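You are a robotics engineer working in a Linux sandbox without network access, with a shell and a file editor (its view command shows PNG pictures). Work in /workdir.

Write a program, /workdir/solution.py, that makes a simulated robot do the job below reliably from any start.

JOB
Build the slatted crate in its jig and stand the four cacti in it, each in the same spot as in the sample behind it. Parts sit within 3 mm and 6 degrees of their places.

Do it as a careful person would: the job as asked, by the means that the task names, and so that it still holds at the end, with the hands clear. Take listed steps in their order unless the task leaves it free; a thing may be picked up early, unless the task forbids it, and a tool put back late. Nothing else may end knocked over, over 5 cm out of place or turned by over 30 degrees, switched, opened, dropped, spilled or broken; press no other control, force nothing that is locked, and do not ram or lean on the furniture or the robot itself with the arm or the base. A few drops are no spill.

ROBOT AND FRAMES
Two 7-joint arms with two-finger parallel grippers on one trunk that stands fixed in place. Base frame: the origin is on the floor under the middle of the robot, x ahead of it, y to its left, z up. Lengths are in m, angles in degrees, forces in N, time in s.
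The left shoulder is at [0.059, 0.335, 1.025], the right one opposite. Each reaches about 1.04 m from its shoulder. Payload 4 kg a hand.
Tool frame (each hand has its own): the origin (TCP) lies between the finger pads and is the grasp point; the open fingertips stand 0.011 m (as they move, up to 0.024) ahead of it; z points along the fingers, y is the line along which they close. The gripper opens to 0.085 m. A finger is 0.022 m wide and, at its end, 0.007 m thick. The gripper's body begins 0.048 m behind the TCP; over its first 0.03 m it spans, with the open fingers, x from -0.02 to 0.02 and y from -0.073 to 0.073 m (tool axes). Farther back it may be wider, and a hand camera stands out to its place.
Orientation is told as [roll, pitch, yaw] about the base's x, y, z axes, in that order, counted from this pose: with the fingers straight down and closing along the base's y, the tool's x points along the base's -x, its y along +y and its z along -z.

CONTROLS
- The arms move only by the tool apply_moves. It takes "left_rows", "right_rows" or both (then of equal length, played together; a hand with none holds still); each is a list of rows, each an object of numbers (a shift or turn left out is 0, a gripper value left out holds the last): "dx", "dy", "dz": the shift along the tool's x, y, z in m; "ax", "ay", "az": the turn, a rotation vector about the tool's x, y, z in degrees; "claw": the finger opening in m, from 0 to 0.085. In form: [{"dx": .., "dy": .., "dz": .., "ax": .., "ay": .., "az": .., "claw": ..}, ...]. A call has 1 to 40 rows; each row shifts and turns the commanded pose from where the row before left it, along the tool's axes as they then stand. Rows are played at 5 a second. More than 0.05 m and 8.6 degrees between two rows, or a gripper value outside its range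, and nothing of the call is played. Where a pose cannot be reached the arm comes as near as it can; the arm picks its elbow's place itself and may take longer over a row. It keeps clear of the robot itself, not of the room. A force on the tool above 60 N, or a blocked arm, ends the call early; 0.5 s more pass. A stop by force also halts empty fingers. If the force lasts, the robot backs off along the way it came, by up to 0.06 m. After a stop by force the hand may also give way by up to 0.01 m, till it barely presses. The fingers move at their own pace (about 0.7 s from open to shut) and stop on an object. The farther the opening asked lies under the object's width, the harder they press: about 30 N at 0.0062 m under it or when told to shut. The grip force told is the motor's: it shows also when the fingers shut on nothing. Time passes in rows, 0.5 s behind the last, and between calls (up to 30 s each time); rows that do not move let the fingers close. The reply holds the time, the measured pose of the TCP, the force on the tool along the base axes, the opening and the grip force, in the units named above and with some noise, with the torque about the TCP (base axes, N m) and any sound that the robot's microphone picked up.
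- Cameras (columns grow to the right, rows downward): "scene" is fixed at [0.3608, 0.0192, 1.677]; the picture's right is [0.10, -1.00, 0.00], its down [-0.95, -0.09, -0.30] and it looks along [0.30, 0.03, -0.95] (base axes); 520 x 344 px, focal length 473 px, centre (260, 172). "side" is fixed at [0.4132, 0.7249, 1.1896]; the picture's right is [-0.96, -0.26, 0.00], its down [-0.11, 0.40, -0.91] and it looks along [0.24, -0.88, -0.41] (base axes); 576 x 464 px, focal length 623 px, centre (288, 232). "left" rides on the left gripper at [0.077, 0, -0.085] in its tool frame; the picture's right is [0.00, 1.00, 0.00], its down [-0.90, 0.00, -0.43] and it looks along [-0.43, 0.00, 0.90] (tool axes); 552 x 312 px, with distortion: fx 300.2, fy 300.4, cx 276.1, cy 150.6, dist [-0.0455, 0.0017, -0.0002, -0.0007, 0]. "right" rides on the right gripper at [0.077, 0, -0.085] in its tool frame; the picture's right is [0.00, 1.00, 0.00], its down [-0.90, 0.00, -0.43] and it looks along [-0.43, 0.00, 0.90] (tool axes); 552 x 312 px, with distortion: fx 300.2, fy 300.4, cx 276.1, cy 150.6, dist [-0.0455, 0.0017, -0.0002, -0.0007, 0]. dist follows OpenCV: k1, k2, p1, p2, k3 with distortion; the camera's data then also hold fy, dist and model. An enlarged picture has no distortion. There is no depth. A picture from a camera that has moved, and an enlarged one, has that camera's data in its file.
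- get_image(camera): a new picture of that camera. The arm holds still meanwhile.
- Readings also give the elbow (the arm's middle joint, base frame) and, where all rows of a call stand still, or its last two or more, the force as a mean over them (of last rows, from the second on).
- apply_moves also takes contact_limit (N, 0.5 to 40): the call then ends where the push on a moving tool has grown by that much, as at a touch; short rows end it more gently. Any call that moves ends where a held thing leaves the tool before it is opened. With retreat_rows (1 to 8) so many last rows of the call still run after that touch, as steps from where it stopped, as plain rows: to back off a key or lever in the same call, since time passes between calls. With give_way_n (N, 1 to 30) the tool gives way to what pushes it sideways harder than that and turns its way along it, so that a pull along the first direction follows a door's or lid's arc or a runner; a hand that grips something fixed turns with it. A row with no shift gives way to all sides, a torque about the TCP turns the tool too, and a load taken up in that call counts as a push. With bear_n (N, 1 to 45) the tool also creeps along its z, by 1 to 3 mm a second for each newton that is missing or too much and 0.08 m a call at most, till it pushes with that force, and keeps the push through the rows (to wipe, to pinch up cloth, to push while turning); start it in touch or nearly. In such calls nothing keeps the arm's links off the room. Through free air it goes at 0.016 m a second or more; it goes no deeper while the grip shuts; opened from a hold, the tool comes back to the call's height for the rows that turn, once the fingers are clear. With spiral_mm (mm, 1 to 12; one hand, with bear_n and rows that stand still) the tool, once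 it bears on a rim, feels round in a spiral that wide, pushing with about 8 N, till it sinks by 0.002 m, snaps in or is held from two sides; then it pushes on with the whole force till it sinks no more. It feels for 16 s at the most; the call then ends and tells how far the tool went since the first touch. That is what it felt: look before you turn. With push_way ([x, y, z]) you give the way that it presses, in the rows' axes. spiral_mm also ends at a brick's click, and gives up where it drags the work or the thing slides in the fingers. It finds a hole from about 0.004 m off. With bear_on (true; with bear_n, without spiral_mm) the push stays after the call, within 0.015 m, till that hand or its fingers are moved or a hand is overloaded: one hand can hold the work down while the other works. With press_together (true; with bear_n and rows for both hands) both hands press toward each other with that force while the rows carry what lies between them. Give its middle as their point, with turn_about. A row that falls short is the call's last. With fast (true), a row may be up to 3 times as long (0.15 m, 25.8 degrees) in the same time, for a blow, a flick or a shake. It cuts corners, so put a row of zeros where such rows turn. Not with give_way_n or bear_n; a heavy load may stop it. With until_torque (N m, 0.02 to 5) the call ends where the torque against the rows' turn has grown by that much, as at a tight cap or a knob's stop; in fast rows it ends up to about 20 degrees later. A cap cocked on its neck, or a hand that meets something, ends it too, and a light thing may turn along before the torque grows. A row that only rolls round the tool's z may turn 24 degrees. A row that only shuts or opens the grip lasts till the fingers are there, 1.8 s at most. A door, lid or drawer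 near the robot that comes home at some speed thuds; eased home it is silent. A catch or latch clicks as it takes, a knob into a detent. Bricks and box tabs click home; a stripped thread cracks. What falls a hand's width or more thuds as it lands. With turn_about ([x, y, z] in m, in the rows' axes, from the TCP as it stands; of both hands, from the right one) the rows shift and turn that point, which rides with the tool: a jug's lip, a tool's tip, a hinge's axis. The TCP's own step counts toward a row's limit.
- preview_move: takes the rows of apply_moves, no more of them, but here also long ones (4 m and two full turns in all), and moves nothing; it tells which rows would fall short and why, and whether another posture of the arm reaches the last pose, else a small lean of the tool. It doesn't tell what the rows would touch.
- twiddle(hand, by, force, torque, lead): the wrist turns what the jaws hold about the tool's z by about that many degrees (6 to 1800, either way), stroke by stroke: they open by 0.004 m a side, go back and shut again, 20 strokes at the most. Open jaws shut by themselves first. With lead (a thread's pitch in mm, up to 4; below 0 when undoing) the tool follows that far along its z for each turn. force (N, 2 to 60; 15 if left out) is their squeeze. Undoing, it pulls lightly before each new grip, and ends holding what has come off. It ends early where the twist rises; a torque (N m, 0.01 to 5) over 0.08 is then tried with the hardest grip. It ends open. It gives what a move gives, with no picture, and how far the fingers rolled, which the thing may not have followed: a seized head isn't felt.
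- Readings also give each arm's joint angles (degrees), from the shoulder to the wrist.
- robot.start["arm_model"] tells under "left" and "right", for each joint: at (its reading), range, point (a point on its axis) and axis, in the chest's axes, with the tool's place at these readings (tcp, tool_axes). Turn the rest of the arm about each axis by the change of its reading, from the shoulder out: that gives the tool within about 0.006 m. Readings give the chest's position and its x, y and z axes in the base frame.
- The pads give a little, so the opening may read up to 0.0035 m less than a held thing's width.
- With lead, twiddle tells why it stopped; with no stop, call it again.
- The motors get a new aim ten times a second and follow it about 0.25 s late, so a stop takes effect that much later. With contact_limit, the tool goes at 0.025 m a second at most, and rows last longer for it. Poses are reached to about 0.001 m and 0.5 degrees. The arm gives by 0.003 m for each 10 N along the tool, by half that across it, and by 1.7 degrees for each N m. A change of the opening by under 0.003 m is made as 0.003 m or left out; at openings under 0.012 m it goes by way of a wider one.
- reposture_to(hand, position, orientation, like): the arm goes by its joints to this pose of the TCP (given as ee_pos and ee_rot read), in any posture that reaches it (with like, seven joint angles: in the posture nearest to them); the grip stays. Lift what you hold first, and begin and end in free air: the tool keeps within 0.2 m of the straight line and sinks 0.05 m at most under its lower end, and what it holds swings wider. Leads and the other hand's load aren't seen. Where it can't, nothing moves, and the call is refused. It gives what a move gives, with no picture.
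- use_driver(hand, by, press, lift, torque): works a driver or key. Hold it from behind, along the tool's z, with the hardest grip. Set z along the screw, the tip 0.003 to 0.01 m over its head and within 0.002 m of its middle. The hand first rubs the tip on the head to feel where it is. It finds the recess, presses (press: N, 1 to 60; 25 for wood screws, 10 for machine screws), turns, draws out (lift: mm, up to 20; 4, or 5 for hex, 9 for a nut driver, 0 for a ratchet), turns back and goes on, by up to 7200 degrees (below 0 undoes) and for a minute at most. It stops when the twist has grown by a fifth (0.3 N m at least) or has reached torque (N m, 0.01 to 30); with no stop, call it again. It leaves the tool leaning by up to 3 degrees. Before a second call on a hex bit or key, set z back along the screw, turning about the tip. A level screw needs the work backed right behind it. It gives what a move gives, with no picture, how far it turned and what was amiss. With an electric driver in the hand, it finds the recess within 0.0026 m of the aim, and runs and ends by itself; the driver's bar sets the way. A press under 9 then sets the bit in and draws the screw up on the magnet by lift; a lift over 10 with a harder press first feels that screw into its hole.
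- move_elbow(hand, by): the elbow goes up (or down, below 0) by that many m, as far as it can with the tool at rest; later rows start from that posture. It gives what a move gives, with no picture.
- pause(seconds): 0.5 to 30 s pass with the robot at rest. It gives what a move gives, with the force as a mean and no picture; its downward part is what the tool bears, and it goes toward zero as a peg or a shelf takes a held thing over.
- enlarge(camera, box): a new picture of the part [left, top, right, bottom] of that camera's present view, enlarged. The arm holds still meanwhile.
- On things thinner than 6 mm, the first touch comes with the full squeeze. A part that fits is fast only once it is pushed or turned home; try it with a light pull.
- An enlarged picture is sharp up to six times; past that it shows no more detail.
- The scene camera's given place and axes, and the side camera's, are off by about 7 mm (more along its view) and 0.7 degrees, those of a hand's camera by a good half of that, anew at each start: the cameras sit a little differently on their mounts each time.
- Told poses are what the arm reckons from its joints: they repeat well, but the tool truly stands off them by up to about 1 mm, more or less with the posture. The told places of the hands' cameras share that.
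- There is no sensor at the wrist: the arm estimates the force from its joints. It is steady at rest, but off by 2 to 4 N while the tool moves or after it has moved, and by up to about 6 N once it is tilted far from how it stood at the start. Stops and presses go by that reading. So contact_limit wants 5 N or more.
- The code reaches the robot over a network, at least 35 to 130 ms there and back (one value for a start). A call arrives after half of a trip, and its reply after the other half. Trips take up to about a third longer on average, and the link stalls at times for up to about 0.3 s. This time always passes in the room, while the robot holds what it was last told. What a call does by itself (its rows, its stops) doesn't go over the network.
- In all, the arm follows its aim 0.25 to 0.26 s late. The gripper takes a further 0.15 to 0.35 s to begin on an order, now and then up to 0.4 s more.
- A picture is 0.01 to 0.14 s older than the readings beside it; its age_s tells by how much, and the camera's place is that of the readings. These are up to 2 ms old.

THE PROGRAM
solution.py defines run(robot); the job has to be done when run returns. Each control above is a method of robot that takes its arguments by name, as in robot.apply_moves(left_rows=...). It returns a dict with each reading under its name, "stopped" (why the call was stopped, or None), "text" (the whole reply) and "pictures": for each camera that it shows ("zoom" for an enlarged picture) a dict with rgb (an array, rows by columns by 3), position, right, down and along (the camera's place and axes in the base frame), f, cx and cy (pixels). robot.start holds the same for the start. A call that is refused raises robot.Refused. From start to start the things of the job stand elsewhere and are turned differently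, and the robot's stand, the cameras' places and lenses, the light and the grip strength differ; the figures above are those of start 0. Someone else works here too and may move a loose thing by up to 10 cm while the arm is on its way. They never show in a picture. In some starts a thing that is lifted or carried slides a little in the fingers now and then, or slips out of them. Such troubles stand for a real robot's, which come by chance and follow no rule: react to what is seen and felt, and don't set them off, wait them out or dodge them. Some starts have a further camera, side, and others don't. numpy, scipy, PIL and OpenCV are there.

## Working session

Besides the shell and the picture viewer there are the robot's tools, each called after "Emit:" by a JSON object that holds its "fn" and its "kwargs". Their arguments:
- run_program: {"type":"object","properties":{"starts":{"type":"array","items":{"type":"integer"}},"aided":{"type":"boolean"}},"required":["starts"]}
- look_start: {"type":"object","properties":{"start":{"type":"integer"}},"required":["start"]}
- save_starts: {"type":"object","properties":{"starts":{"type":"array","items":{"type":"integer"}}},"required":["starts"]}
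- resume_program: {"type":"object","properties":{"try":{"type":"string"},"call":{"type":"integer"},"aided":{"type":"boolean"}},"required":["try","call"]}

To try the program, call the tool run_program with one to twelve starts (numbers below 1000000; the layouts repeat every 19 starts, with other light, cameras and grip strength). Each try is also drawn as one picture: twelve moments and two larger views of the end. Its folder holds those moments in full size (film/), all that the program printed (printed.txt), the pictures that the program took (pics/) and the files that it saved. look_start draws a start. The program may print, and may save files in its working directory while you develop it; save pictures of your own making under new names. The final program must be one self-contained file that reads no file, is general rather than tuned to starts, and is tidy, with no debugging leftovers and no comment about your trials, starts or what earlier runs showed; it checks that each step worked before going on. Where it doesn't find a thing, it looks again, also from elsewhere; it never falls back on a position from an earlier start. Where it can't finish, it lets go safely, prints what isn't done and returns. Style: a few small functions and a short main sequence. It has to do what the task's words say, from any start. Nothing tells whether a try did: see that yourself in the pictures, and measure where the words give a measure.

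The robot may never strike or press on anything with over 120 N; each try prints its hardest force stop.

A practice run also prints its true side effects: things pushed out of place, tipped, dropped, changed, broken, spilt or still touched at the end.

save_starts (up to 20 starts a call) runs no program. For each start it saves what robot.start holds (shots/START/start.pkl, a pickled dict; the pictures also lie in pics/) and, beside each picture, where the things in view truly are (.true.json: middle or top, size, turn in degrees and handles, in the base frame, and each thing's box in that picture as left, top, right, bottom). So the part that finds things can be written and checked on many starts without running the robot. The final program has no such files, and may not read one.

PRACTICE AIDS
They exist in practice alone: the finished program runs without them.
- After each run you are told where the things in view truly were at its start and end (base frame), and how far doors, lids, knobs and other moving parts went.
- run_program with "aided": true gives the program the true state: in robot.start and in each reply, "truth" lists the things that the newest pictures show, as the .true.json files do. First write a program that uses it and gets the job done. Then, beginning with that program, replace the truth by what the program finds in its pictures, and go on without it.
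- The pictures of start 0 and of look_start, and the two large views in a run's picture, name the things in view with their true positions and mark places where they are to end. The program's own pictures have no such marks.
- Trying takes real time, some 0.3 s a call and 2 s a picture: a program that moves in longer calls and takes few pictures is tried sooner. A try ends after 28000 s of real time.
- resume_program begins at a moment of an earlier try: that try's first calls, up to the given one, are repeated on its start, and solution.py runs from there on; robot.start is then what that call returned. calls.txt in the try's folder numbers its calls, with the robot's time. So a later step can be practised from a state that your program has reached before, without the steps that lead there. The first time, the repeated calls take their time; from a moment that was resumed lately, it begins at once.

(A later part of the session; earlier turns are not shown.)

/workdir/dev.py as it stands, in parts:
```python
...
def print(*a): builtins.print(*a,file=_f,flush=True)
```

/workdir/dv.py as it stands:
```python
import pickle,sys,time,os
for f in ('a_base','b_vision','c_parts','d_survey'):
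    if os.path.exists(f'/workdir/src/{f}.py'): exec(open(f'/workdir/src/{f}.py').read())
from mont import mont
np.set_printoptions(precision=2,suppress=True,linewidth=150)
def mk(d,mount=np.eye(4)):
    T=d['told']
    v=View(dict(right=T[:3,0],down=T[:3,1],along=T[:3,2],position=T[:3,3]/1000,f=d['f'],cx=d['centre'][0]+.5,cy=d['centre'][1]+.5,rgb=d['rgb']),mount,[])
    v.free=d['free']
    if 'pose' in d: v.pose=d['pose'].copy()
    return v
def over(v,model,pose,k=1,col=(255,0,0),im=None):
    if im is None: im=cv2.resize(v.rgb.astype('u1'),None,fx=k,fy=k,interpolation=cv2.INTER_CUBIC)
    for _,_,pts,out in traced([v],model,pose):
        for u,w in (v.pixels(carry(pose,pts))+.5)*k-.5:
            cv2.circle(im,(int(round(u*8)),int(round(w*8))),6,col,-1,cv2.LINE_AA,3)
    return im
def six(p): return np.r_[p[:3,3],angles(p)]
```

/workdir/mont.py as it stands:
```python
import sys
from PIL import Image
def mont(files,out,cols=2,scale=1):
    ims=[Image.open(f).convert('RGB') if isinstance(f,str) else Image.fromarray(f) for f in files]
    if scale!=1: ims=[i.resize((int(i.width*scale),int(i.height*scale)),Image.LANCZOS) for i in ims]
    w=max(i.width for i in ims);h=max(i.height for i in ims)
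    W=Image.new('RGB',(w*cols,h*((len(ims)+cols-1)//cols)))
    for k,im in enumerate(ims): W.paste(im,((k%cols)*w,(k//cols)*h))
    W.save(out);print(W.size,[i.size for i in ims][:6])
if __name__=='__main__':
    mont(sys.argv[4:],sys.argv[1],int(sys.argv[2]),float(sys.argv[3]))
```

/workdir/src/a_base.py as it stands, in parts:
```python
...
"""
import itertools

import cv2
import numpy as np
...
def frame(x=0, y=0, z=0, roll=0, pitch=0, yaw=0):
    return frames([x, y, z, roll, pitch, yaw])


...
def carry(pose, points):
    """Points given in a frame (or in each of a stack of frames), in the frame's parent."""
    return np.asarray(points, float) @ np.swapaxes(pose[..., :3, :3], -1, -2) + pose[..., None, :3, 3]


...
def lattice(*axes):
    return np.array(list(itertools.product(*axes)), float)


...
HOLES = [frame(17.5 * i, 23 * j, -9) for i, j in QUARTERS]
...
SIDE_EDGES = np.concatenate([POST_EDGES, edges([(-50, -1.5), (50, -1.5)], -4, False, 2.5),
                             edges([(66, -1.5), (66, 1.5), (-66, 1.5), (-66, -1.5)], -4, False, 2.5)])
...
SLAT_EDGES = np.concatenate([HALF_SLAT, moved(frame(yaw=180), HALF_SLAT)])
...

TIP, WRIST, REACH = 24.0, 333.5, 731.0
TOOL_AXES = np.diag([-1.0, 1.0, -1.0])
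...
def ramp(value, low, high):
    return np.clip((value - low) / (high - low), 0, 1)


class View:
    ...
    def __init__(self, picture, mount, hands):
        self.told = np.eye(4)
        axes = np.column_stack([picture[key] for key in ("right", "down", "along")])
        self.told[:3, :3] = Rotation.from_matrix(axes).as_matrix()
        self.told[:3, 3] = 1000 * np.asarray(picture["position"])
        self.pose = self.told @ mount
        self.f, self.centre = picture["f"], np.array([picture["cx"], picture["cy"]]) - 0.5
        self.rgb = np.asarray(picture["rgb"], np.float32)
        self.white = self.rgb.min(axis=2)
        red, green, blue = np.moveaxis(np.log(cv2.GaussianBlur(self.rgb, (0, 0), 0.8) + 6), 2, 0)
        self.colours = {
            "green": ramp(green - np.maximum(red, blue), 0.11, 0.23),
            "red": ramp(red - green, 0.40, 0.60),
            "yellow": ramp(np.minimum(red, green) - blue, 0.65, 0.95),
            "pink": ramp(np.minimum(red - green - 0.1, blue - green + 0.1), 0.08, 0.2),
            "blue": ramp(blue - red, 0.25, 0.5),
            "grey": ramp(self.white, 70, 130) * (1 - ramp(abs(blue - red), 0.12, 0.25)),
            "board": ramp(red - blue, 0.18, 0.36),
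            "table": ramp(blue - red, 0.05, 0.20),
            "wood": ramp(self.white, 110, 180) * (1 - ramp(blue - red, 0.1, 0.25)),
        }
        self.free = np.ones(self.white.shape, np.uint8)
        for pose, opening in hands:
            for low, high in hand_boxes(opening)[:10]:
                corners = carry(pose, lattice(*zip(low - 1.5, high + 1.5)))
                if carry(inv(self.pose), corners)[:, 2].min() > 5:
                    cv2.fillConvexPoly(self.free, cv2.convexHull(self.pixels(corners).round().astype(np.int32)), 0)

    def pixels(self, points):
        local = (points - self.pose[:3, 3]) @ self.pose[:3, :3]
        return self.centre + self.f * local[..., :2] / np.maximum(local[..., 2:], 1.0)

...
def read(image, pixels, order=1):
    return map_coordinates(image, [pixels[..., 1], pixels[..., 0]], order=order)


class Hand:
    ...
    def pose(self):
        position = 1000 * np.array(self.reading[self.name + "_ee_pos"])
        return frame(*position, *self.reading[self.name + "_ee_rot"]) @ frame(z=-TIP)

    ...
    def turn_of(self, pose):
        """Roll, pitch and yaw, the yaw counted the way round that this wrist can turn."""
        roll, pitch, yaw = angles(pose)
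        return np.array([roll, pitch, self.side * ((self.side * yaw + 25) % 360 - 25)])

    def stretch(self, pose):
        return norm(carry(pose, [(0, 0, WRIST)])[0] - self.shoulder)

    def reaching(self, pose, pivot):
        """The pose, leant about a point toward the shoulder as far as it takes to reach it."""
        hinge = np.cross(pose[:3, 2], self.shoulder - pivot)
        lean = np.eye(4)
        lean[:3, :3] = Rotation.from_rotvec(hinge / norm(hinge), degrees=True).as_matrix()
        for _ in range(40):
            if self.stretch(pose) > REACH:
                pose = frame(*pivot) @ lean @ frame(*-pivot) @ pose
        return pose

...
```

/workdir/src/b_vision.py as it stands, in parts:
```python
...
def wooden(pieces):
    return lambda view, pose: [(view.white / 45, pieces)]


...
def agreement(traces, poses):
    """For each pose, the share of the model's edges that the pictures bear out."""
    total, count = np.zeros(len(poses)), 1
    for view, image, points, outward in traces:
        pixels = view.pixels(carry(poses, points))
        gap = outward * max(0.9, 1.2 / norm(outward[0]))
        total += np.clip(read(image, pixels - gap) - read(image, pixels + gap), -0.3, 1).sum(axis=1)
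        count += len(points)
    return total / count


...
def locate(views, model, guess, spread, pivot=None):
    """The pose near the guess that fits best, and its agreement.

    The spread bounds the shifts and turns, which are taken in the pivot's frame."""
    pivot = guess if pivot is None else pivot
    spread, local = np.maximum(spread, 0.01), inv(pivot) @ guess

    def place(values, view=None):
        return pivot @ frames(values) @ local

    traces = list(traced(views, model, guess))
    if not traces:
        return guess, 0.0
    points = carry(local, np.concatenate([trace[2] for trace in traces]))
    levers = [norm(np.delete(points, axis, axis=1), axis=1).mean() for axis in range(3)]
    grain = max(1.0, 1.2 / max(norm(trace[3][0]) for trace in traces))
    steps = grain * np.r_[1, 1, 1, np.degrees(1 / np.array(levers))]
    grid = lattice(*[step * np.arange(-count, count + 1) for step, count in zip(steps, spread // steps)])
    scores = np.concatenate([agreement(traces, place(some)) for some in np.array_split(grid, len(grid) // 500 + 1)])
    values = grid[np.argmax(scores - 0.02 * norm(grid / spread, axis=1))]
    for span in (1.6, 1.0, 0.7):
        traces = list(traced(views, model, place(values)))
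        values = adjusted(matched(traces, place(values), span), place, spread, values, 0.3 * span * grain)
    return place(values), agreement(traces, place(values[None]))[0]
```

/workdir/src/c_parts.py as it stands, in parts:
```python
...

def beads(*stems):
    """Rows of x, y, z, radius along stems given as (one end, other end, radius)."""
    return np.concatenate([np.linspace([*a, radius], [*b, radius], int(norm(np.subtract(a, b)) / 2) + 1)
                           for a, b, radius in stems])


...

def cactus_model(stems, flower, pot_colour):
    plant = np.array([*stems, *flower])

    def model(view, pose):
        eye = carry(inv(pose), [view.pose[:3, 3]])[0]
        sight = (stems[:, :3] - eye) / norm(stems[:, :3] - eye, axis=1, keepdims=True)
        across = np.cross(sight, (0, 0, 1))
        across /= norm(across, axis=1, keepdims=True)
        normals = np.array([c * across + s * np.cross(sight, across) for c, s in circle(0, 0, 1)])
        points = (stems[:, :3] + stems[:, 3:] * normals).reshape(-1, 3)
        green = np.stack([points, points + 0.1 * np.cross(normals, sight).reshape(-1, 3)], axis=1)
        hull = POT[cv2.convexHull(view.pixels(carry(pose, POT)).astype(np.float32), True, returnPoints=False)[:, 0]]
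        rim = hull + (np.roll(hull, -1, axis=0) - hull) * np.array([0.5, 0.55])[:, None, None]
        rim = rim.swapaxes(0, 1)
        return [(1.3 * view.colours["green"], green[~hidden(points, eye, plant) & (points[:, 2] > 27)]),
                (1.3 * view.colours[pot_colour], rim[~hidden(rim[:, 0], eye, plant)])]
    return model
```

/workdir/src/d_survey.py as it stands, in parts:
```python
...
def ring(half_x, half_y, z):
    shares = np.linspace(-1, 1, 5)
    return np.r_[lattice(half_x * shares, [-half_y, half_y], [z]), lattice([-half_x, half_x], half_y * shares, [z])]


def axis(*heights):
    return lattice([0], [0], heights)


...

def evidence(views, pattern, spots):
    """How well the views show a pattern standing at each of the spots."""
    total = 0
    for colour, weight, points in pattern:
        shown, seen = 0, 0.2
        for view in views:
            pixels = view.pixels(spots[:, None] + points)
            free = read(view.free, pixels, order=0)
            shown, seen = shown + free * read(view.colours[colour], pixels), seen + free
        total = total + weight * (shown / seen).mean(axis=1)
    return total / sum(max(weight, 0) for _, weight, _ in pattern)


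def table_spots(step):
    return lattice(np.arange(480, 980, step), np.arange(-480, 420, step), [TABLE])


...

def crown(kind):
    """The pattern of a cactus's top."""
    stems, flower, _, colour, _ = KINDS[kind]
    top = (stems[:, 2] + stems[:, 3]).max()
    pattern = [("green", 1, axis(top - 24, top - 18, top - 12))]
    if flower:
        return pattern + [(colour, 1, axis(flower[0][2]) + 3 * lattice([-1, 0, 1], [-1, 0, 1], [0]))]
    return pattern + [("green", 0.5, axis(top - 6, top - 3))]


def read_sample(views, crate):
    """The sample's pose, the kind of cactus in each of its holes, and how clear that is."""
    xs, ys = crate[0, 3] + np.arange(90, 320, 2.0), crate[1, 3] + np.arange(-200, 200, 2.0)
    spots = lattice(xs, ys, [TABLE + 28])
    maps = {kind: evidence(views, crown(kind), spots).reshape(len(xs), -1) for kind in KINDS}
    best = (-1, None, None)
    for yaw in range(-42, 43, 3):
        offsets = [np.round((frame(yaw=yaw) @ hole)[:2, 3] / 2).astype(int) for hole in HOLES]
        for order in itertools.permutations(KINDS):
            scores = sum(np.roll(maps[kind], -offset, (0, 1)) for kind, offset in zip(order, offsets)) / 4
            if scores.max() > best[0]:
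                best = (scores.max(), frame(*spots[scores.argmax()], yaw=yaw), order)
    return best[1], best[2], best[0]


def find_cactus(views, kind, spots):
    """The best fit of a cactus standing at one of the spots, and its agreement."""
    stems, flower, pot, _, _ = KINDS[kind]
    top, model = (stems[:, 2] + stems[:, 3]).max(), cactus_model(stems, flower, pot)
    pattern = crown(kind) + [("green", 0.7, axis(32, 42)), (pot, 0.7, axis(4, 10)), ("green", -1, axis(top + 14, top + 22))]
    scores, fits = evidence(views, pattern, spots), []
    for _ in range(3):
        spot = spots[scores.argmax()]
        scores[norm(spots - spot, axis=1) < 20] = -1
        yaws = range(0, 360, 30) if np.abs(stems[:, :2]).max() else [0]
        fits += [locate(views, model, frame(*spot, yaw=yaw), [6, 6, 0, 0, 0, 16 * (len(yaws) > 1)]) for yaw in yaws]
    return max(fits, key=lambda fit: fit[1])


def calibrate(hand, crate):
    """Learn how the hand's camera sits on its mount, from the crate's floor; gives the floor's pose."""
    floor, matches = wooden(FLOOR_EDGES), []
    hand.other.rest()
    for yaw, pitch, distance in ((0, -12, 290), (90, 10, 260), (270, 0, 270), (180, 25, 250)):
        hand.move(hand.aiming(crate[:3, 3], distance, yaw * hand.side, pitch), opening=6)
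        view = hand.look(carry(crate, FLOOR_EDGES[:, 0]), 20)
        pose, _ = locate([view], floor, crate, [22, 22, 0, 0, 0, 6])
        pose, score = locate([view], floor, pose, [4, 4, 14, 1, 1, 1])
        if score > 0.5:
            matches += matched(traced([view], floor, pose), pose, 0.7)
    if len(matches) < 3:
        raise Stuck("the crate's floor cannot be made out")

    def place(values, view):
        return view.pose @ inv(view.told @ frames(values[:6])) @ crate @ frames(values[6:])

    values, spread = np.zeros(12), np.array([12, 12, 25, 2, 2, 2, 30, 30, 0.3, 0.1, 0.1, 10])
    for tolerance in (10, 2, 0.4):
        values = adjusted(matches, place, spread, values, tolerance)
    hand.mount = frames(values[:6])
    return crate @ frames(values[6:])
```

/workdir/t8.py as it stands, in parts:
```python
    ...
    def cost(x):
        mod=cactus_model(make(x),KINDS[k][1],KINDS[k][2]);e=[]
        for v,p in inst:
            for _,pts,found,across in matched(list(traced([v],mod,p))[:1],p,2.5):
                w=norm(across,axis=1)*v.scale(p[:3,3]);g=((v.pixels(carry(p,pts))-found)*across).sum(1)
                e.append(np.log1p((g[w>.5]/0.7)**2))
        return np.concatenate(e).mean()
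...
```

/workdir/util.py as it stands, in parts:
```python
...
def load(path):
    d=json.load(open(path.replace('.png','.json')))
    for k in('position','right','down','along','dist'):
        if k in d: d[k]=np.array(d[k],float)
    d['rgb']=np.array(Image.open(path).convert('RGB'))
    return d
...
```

```bash
cd /workdir; python3 - <<'E'
s=open('src/c_parts.py').read()
a=s.index('def beads');b=s.index('POT =')
s=s[:a]+'''def beads(*lines):
    """Spheres (x, y, z, radius) strung along lines whose corners are given the same way."""
    return np.concatenate([np.linspace(a, b, int(norm(np.subtract(a, b)) / 2) + 2)[:-1]
                           for line in lines for a, b in zip(line, line[1:])] + [[line[-1] for line in lines]])


def stem(x, y, top, radius):
    return [(x, y, 28, radius), (x, y, top - radius, radius)]


def branch(x, fork, top):
    return [(x / 2, 0, fork, 3.4), (x, 0, fork, 3.4), (x, 0, top - 3.4, 3.4)]


# A cactus's frame lies under the middle of its pot. Each kind has its green stems, its flower,
# the colours of its pot and flower, and the height at which the fingertips hold it.
Kind = namedtuple("Kind", "stems flower pot bloom hold")
KINDS = {
    "barrel": Kind(beads([(0, 0, 33, 12), (0, 0, 40.5, 13.2), (0, 0, 45.5, 12.8)]), [(0, 0, 58, 4)], "red", "pink", 29),
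    "cluster": Kind(beads(stem(1.1, 5.2, 78, 4.9), stem(-4, -2.5, 68.5, 5.4), stem(5.8, -2.8, 54, 4.4)),
                    [(-4, -2.5, 70, 3.4)], "grey", "grey", 40),
    "column": Kind(beads(stem(0, 0, 80, 7.5)), [(0, 0, 82, 3.8)], "yellow", "yellow", 50),
    "saguaro": Kind(beads(stem(0, 0, 92.3, 6.2), branch(12, 55, 81), branch(-12, 64.5, 84)), [], "blue", None, 58),
}
'''+s[b:]
s=s.replace('''def cactus_model(stems, flower, pot_colour):
    plant = np.array([*stems, *flower])
''','''def cactus_model(kind):
    stems, plant = kind.stems, np.array([*kind.stems, *kind.flower])
''').replace('view.colours[pot_colour]','view.colours[kind.pot]')
open('src/c_parts.py','w').write(s)
s=open('src/a_base.py').read()
s=s.replace('import itertools\n','import itertools\nfrom collections import namedtuple\n')
open('src/a_base.py','w').write(s)
s=open('src/b_vision.py').read()
s=s.replace('max(0.9, 1.2 / norm(outward[0]))','max(1.3, 1.3 / norm(outward[0]))')
open('src/b_vision.py','w').write(s)
s=open('src/d_survey.py').read()
a=s.index('def crown');b=s.index('def read_sample')
s=s[:a]+'''def crown(kind):
    """The pattern of a cactus's top."""
    x, y, z, radius = kind.stems[kind.stems[:, 2].argmax()]
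    pattern = [("green", 1, (x, y, z + radius) - axis(10, 16, 22))]
    if kind.flower:
        return pattern + [(kind.bloom, 1, kind.flower[0][:3] + 1.5 * lattice([-1, 1], [-1, 1], [0]))]
    return pattern + [("green", 0.5, axis(z, z + 3))]


'''+s[b:]
s=s.replace('evidence(views, crown(kind), spots).reshape(len(xs), -1) for kind in KINDS}','evidence(views, crown(KINDS[kind]), spots).reshape(len(xs), -1) for kind in KINDS}')
open('src/d_survey.py','w').write(s)
E
cat > t9.py <<'E'
from dv import *
ims=[]
for st,y0 in((16,60),(18,10)):
    D=pickle.load(open(f'runs/009_start{st}/survey.pkl','rb'))
    vs=[mk(D[k]) for k in('left0','right0','left1','right1')];zs=[mk(D[k]) for k in('leftS','rightS')]
    p,o,s=read_sample(zs,frame(678,y0,748));print(six(p),o,s)
    p2,o,s=read_sample(zs+vs,frame(678,y0,748));print(six(p2),o,s)
    sp=table_spots(3);sp=sp[(np.abs(carry(inv(p),sp)[:,:2])>[60,74]).any(axis=1)]
    for k,K in KINDS.items():
        top=(K.stems[:,2]+K.stems[:,3]).max()
        pat=crown(K)+[("green", 0.7, axis(32, 42)), (K.pot, 0.7, axis(2, 8)), ("green", -1, axis(top + 20, top + 28))]
        sc=evidence(vs,pat,sp);T=[x for x in D['truth'] if k in x['name']][0];print(k,T['centre'][:2],T['yaw'])
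        for i in range(3):
            j=sc.argmax();f=max([locate(vs,cactus_model(K),frame(*sp[j],yaw=y),[6,6,0,0,0,23]) for y in(range(0,360,45) if k in('saguaro','cluster') else[0])],key=lambda f:f[1])
            print('    ',sp[j,:2],round(sc[j],2),six(f[0])[[0,1,5]],round(f[1],2));sc[norm(sp-sp[j],axis=1)<20]=-1
    ims+=[v.rgb.astype('u1') for v in vs+zs]
mont(ims[:6],'v/a.png',2,1.2)
E
time python3 t9.py
```

```text
[834. 110. 758.   0.   0.   6.] ('saguaro', 'column', 'barrel', 'cluster') 0.6672141579794255
[834. 110. 758.   0.   0.   6.] ('saguaro', 'column', 'barrel', 'cluster') 0.6877829717534624
barrel [0.577, 0.111] 159.0
     [576. 114.] 0.54 [576.67 113.99   0.07] 0.36
     [603.  -9.] 0.45 [601.16  -9.31   0.03] 0.11
     [894. 120.] 0.43 [894.11 122.41   0.12] 0.24
cluster [0.597, -0.006] -15.0
     [597.  -3.] 0.72 [598.43  -5.15 112.72] 0.39
     [ 591. -219.] 0.64 [ 588.67 -213.8   -77.62] 0.38
     [903. 177.] 0.53 [901.92 177.3   90.19] 0.24
column [0.624, -0.123] -45.0
     [ 582. -213.] 0.45 [ 581.62 -211.13    0.87] 0.39
     [ 624. -120.] 0.43 [ 624.56 -123.37    6.48] 0.58
     [600.   0.] 0.4 [597.96  -4.82  -0.1 ] 0.34
saguaro [0.582, -0.21] 175.0
     [ 582. -210.] 0.79 [ 582.65 -209.68  174.94] 0.68
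     [ 618. -120.] 0.58 [ 621.45 -114.78  -76.61] 0.35
     [597.  -3.] 0.45 [594.64  -6.15 -92.83] 0.4
[888. 104. 758.   0.   0.   3.] ('saguaro', 'column', 'barrel', 'cluster') 0.6879549534318763
[888. 104. 758.   0.   0.   3.] ('saguaro', 'column', 'barrel', 'cluster') 0.7168197755306733
barrel [0.592, -0.002] 48.0
     [594.   0.] 0.54 [592.65   1.38  -1.84] 0.29
     [ 684. -162.] 0.47 [ 684.38 -161.78    0.07] 0.09
     [ 573. -249.] 0.44 [ 573.35 -249.63   -0.01] 0.02
cluster [0.536, 0.066] -167.0
     [534. 411.] 0.59 [534.37 411.92   1.8 ] 0.13
     [537. 390.] 0.59 [537.18 389.37  -1.5 ] 0.1
     [537. 366.] 0.59 [536.66 365.34  -0.61] 0.11
column [0.679, -0.159] 120.0
     [ 678. -156.] 0.48 [ 681.13 -158.      7.82] 0.58
     [ 570. -234.] 0.45 [ 569.39 -234.81    1.06] 0.38
     [954. 165.] 0.42 [951.91 166.8    0.05] 0.21
saguaro [0.564, -0.233] 81.0
     [ 567. -228.] 0.76 [ 567.3  -232.42   85.28] 0.59
     [ 675. -156.] 0.56 [ 681.26 -157.7   -40.05] 0.4
     [534.  63.] 0.49 [532.56  69.14 -62.9 ] 0.39
(1324, 1134) [(662, 378), (662, 378), (662, 378), (662, 378), (662, 378), (662, 378)]
real	0m9.463s
user	0m9.337s
sys	0m0.264s
```

View /workdir/v/a.png

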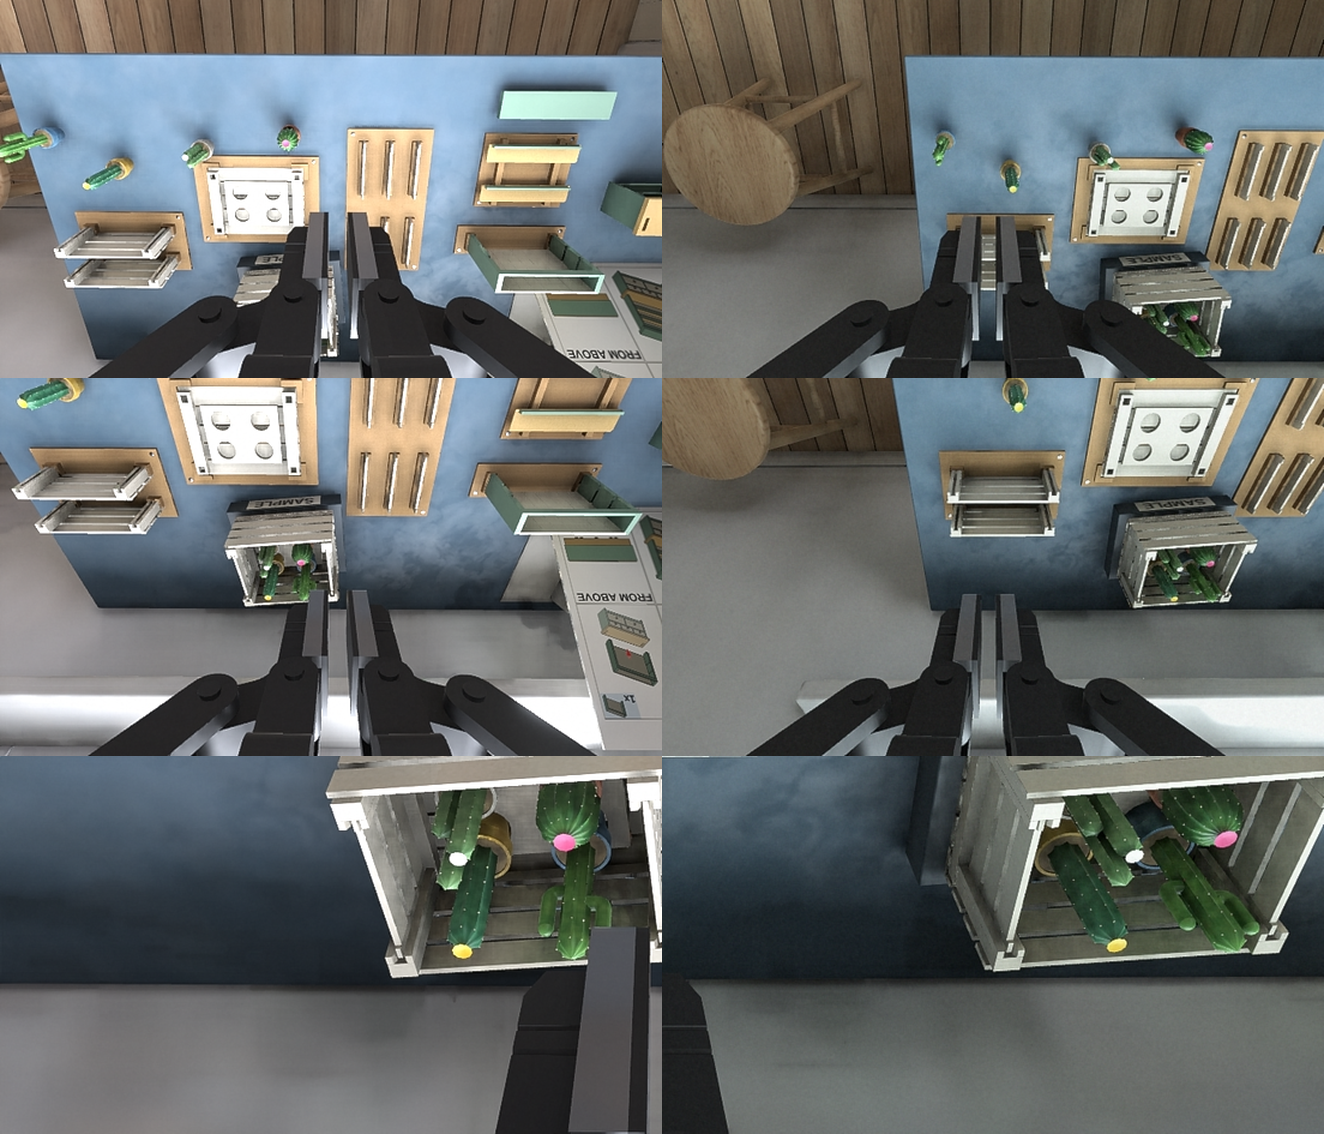

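```bash
cd /workdir; cat > t10.py <<'E'
from dv import *
for st,y0 in((16,60),(18,10)):
    D=pickle.load(open(f'runs/009_start{st}/survey.pkl','rb'))
    for k,K in KINDS.items():
        T=[x for x in D['truth'] if k in x['name']][0];g=frame(*1000*np.array(T['centre'][:2]),730,yaw=T['yaw']);o=[]
        for key in[k+'0',k+'1',k+'2','left0','right0']:
            if key not in D: continue
            v=mk(D[key]);p=locate([v],cactus_model(K),g,[5,5,0,0,0,0])[0]
            e=v.pose[:3,3]-p[:3,3];e[2]=0;e/=norm(e)
            P=[p[:3,3]+e*13.5+[0,0,20],p[:3,3]+e*10.5+[0,0,9]]+([carry(p,[K.flower[0][:3]])[0]] if K.flower else[])
            c=np.array([read(v.rgb[...,i],v.pixels(np.array(P))) for i in range(3)]).T
            o.append(' '.join('%d,%d,%d'%tuple(x) for x in c))
        print(k,' | '.join(o))
E
python3 t10.py
```

```text
barrel 64,40,29 57,37,24 233,129,182 | 73,49,37 52,34,26 218,145,182 | 81,50,36 51,36,29 218,101,155 | 94,74,70 88,68,62 254,191,249 | 60,38,30 48,37,31 228,172,208
cluster 40,46,50 108,113,107 223,229,227 | 78,83,81 53,57,58 233,240,238 | 152,155,149 85,95,95 241,245,244 | 127,128,128 108,112,118 253,255,255 | 57,69,71 57,71,77 229,246,230
column 123,111,61 72,63,40 231,225,106 | 114,103,57 82,74,42 58,72,46 | 141,127,68 95,91,55 75,124,99 | 185,157,87 132,114,68 231,252,194 | 97,90,58 94,89,61 240,245,166
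saguaro 66,95,121 40,62,79 | 87,130,157 58,86,106 | 91,135,176 74,103,133 | 59,82,101 59,82,101
barrel 88,47,30 57,40,23 254,110,155 | 91,50,30 69,43,30 121,65,76 | 106,61,39 80,54,36 247,123,164 | 102,69,54 98,71,59 230,149,168 | 77,48,33 66,49,40 190,118,125
cluster 129,124,109 74,67,49 246,242,236 | 106,101,86 73,72,65 209,203,196 | 122,119,103 83,86,77 245,245,237 | 132,130,118 141,136,119 251,254,242 | 95,92,84 65,67,62 216,228,200
column 106,85,45 56,46,29 242,227,100 | 119,98,41 85,72,37 88,82,39 | 114,92,40 74,64,32 74,76,23 | 106,87,40 73,63,33 187,198,116 | 78,65,35 74,66,45 190,184,119
saguaro 81,106,111 76,64,42 | 62,87,97 44,59,67 | 80,112,127 47,69,81 | 62,88,101 43,61,72 | 67,80,87 79,91,97
```

```bash
cd /workdir; python3 - <<'E'
s=open('src/a_base.py').read()
a=s.index('        self.colours = {');b=s.index('        self.free =')
s=s[:a]+'''        plant = ramp(green - np.maximum(red, blue), 0.11, 0.23)
        self.colours = {
            "green": plant,
            "red": ramp(red - green, 0.24, 0.40),
            "yellow": ramp(np.minimum(red, green) - blue, 0.30, 0.50) * (1 - plant),
            "pink": ramp(np.minimum(red - 0.1, blue + 0.1) - green, 0.08, 0.20),
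            "blue": ramp(blue - red, 0.15, 0.55),
            "grey": (1 - ramp(abs(blue - red), 0.15, 0.32)) * (1 - plant),
            "board": ramp(red - blue, 0.18, 0.36),
            "table": ramp(blue - red, 0.05, 0.20),
            "white": ramp(self.white, 110, 180) * (1 - ramp(blue - red, 0.10, 0.25)),
        }
'''+s[b:]
s=s.replace('''    return np.array(list(itertools.product(*axes)), float)
''','''    return np.stack(np.meshgrid(*axes, indexing="ij"), axis=-1).reshape(-1, len(axes)).astype(float)


def block(low, high, step, radius=0.0):
    """Spheres (x, y, z, radius) that fill a box."""
    return lattice(*[np.linspace(a, b, int(np.ceil((b - a) / step)) + 1) for a, b in zip(low, high)], [radius])


def shifted(pose, spheres):
    return np.c_[carry(pose, spheres[:, :3]), spheres[:, 3]]
''')
s=s.replace('TIP, WRIST, REACH = 24.0, 333.5, 731.0','TIP, WRIST, UPPER_ARM, FOREARM, REACH = 24.0, 333.5, 421.0, 314.5, 729.0')
s=s.replace('''    def reaching(self''','''    def strain(self, pose):
        """A cost for taking a pose with the elbow up; infinite beyond the joints' ranges."""
        arm = carry(pose, [(0, 0, WRIST)])[0] - self.shoulder
        span, bearing = norm(arm), np.arctan2(arm[1], arm[0])
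        if span > REACH:
            return np.inf
        slope = np.arcsin(arm[2] / span) - np.arccos((span ** 2 + FOREARM ** 2 - UPPER_ARM ** 2) / (2 * span * FOREARM))
        ahead, _, up = -pose[:3, 2] @ frame(pitch=-np.degrees(slope), yaw=np.degrees(bearing))[:3, :3]
        twist = self.side * (self.turn_of(pose)[2] - np.degrees(bearing))
        if up > -0.35 or ahead < -0.33 or not 15 < twist < 335:
            return np.inf
        return max(span - 705, 0) / 12

    def reaching(self''')
s=s.replace('if self.stretch(pose) > REACH:','if self.stretch(pose) > REACH - 3:')
open('src/a_base.py','w').write(s)

s=open('src/b_vision.py').read()
a=s.index('    scores = np.concatenate([agreement');b=s.index('    for span in (1.6')
s=s[:a]+'''    grid = grid[np.argsort(norm(grid / spread, axis=1) * np.random.default_rng(0).random(len(grid)))[:25000]]
    few = [(view, image, points[::len(points) // 90 + 1], outward[::len(points) // 90 + 1])
           for view, image, points, outward in traces]
    scores = np.concatenate([agreement(few, place(some)) for some in np.array_split(grid, len(grid) // 500 + 1)])
    values = grid[np.argmax(scores - 0.02 * norm(grid / spread, axis=1))]
'''+s[b:]
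open('src/b_vision.py','w').write(s)

s=open('src/c_parts.py').read()
a=s.index("# A cactus's frame");b=s.index('POT =')
s=s[:a]+'''# A cactus's frame lies under the middle of its pot. Each kind has its green stems, its flower, the
# colours of pot and flower, and the width, heights and directions at which the plant can be held.
Kind = namedtuple("Kind", "stems flower pot bloom width heights turns")
ALL_ROUND = range(0, 360, 15)
KINDS = {
    "barrel": Kind(beads([(0, 0, 33, 12), (0, 0, 40.5, 13.2), (0, 0, 45.5, 12.8)]), [(0, 0, 58, 4)],
                   "red", "pink", 25, (41, 46), ALL_ROUND),
    "cluster": Kind(beads(stem(1.1, 5.2, 78, 4.9), stem(-4, -2.5, 68.5, 5.4), stem(5.8, -2.8, 54, 4.4)),
                    [(-4, -2.5, 70, 3.4)], "grey", "white", 19, (50, 55), range(-3, 357, 60)),
    "column": Kind(beads(stem(0, 0, 80, 7.5)), [(0, 0, 82, 3.8)], "yellow", "yellow", 14.5, (58, 65), ALL_ROUND),
    "saguaro": Kind(beads(stem(0, 0, 92.3, 6.2), branch(12, 55, 81), branch(-12, 64.5, 84)), [],
                    "blue", None, 12.5, (66, 74), (-9, 0, 9, 171, 180, 189)),
}
'''+s[b:]
s+='''

# ---------------------------------------------------------------- the parts

# A grip is the hand's pose in the part's frame, the width between the pads, and a cost.
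Grip = namedtuple("Grip", "pose width cost")


def grip_at(height, depth, yaw, pitch, width, cost=0.0):
    """A grip on the part's z axis at that height, with the fingertips so deep beyond it."""
    return Grip(frame(z=height, yaw=yaw, pitch=pitch) @ frame(z=-depth), width, cost + abs(pitch - 6) / 15)


class Part:
    """A thing to be moved, with its pose as last seen and its seat in the crate's frame."""
    turns = (0,)

    def __init__(self, name, pose, seat):
        self.name, self.pose, self.seat, self.done = name, pose, seat, False

    def spheres(self):
        return shifted(self.pose, self.bulk)


class Side(Part):
    model = staticmethod(wooden(SIDE_EDGES))
    bulk = np.r_[block((-64, 0, -54), (64, 0, -6), 12, 2), *[block((x, -8, -60), (x, -8, -6), 9, 6.5) for x in (-58, 58)]]
    grips = [grip_at(-12, 10, yaw, pitch, 3) for yaw in (0, 180) for pitch in range(-30, 31, 5)]
    slack, wobble = (10, 12, 0.9, 0.5, 0.5, 4), (6, 0.9, 7, 0.8, 8, 0.8)
    rise, entry, push = 40, 12, 20


class Slat(Part):
    model = staticmethod(wooden(SLAT_EDGES))
    bulk = block((-38, 0, -7.5), (38, 0, 6.5), 10, 1.5)
    grips = [grip_at(25, 25.5 / np.cos(np.radians(pitch)) - 11 * abs(np.tan(np.radians(pitch))), yaw, pitch, 3)
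             for yaw in (0, 180) for pitch in range(-18, 19, 3)]
    slack, wobble = (10, 12, 0.9, 0.5, 0.5, 4), (6, 0.9, 6, 0.8, 12, 0.8)
    turns, rise, push = (0, 180), 30, 8

    @property
    def entry(self):
        return 73 - self.seat[2, 3]


class Cactus(Part):
    slack, wobble = (10, 10, 0.9, 0.5, 0.5, 25), (5, 2.5, 8, 1.5, 14, 20)
    turns, entry, push = range(0, 360, 30), 72, 7

    def __init__(self, name, seat):
        super().__init__(name + " cactus", None, seat)
        self.kind = kind = KINDS[name]
        self.model = cactus_model(kind)
        self.bulk = np.array([*kind.stems[::2], *kind.flower, (0, 0, 10, 10.5), (0, 0, 20, 14)])
        self.rise = (self.bulk[:, 2] + self.bulk[:, 3]).max() - kind.heights[0] + 24
        self.grips = [grip_at(height, 12, yaw, pitch, kind.width, 0.5 * shallow) for yaw in kind.turns
                      for shallow, height in enumerate(kind.heights) for pitch in range(-40, 41, 8)]
        self.grips += [grip_at(22, 8, yaw, pitch, 27, 2) for yaw in ALL_ROUND for pitch in (-48, 48)]
'''
open('src/c_parts.py','w').write(s)

s=open('src/d_survey.py').read()
s=s.replace('"wood"','"white"')
a=s.index('def find_cactus');b=s.index('def calibrate')
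s=s[:a]+'''def likely_spots(views, spots, count):
    """The spots at which something slim and green stands, the clearest first."""
    scores, found = evidence(views, PLANT_LOOK, spots), []
    while len(found) < count and scores.max() > 0.3:
        found.append(spots[scores.argmax()])
        scores[norm(spots - found[-1], axis=1) < 25] = 0
    return found


def fit_cactus(views, cactus, spot):
    """The best pose of this cactus standing near a spot, and its agreement."""
    yaws = [0] if cactus.kind.turns is ALL_ROUND else range(0, 360, 45)
    fits = [locate(views, cactus.model, frame(*spot, yaw=yaw), [8, 8, 0, 0, 0, 24]) for yaw in yaws]
    return max(fits, key=lambda fit: fit[1])


'''+s[b:]
s=s.replace('''

def evidence''','''PLANT_LOOK = [("green", 1, axis(36, 43, 50)), ("green", -1, ring(24, 24, 40))]
BARE_LOOK = [("table", 1, np.r_[ring(26, 26, 0), ring(12, 12, 0)])]


def evidence''',1)
open('src/d_survey.py','w').write(s)
E
cat > t9.py <<'E'
from dv import *
from scipy.optimize import linear_sum_assignment
C=[Cactus(k,None) for k in KINDS]
for st,y0 in((16,60),(18,10)):
    D=pickle.load(open(f'runs/009_start{st}/survey.pkl','rb'))
    vs=[mk(D[k]) for k in('left0','right0','left1','right1')];zs=[mk(D[k]) for k in('leftS','rightS')]
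    p,o,s=read_sample(zs,frame(678,y0,748));print(six(p),o,s)
    for k,h in zip(o,HOLES):
        c=C[list(KINDS).index(k)]
        f=max([locate(zs,c.model,p@frame(*h[:2,3],yaw=y),[10,6,10,0,0,23]) for y in(range(0,360,45) if k in('saguaro','cluster') else[0])],key=lambda f:f[1]);print('  in sample',k,six(f[0]),f[1])
    sp=table_spots(3);sp=sp[(np.abs(carry(inv(p),sp)[:,:2])>[60,74]).any(axis=1)]
    print([(x['name'][11:14],x['centre'][:2],x['yaw']) for x in D['truth'] if 'cactus' in x['name']])
    for q in likely_spots(vs,sp,7):
        t=time.time();F=[fit_cactus(vs,c,q) for c in C];print(q,evidence(vs,PLANT_LOOK,q[None]),[(int(six(f[0])[5]),round(float(f[1]),2)) for f in F],round(time.time()-t,1))
E
time python3 t9.py
```

```text
[834. 110. 758.   0.   0.   6.] ('saguaro', 'column', 'barrel', 'cluster') 0.7021948523029233
  in sample saguaro [842.26 131.82 761.15  -0.     0.   -82.23] 0.5552879673739274
  in sample column [846.96  86.05 763.75   0.     0.     9.11] 0.6131404225031535
  in sample barrel [807.44 128.63 762.5    0.    -0.     6.05] 0.44720457920006346
  in sample cluster [812.49  83.18 761.28   0.     0.   -74.83] 0.5961524903404046
[('bar', [0.577, 0.111], 159.0), ('clu', [0.597, -0.006], -15.0), ('sag', [0.582, -0.21], 175.0), ('col', [0.624, -0.123], -45.0)]
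[570. 108. 730.] [0.91] [(0, 0.3), (99, 0.37), (0, 0.26), (57, 0.32)] 0.9
[591.  -6. 730.] [0.91] [(0, 0.11), (-2, 0.42), (0, 0.4), (-93, 0.4)] 1.2
[ 585. -210.  730.] [0.86] [(0, 0.21), (4, 0.39), (0, 0.35), (174, 0.68)] 1.0
[ 624. -117.  730.] [0.84] [(0, 0.19), (74, 0.47), (6, 0.56), (5, 0.37)] 1.6
[912. 195. 730.] [0.72] [(0, 0.21), (134, 0.29), (0, 0.13), (-177, 0.07)] 0.8
[909. 126. 730.] [0.71] [(0, 0.03), (135, 0.42), (0, 0.17), (178, 0.13)] 0.7
[900. 168. 730.] [0.62] [(0, 0.01), (89, 0.21), (0, 0.12), (-3, 0.12)] 0.8
[888. 104. 758.   0.   0.   3.] ('saguaro', 'column', 'barrel', 'cluster') 0.7120909231081087
  in sample saguaro [902.85 126.25 754.63  -0.     0.   -86.16] 0.5751443460685055
  in sample column [908.08  80.6  756.13   0.     0.     2.98] 0.6125978234800683
  in sample barrel [866.74 120.86 757.92   0.    -0.     2.73] 0.21596573688546006
  in sample cluster [867.11  71.71 758.91   0.     0.   -74.05] 0.379020470657096
[('bar', [0.592, -0.002], 48.0), ('clu', [0.536, 0.066], -167.0), ('sag', [0.564, -0.233], 81.0), ('col', [0.679, -0.159], 120.0)]
[ 684. -162.  730.] [0.92] [(0, 0.11), (89, 0.55), (-7, 0.53), (-39, 0.4)] 1.5
[585.  -6. 730.] [0.91] [(0, 0.23), (-2, 0.46), (0, 0.24), (78, 0.28)] 1.3
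[534.  66. 730.] [0.91] [(0, 0.14), (-161, 0.42), (0, 0.35), (-63, 0.4)] 1.0
[ 573. -240.  730.] [0.89] [(0, 0.18), (41, 0.45), (0, 0.42), (85, 0.59)] 0.9
[969. 120. 730.] [0.71] [(0, 0.15), (177, 0.41), (0, 0.35), (-178, 0.21)] 0.7
[978. 192. 730.] [0.66] [(0, 0.17), (-179, 0.32), (0, 0.17), (44, 0.13)] 0.6
[963. 165. 730.] [0.66] [(0, -0.0), (89, 0.38), (0, 0.18), (179, 0.18)] 0.6
real	0m27.833s
user	0m27.416s
sys	0m0.469s
```

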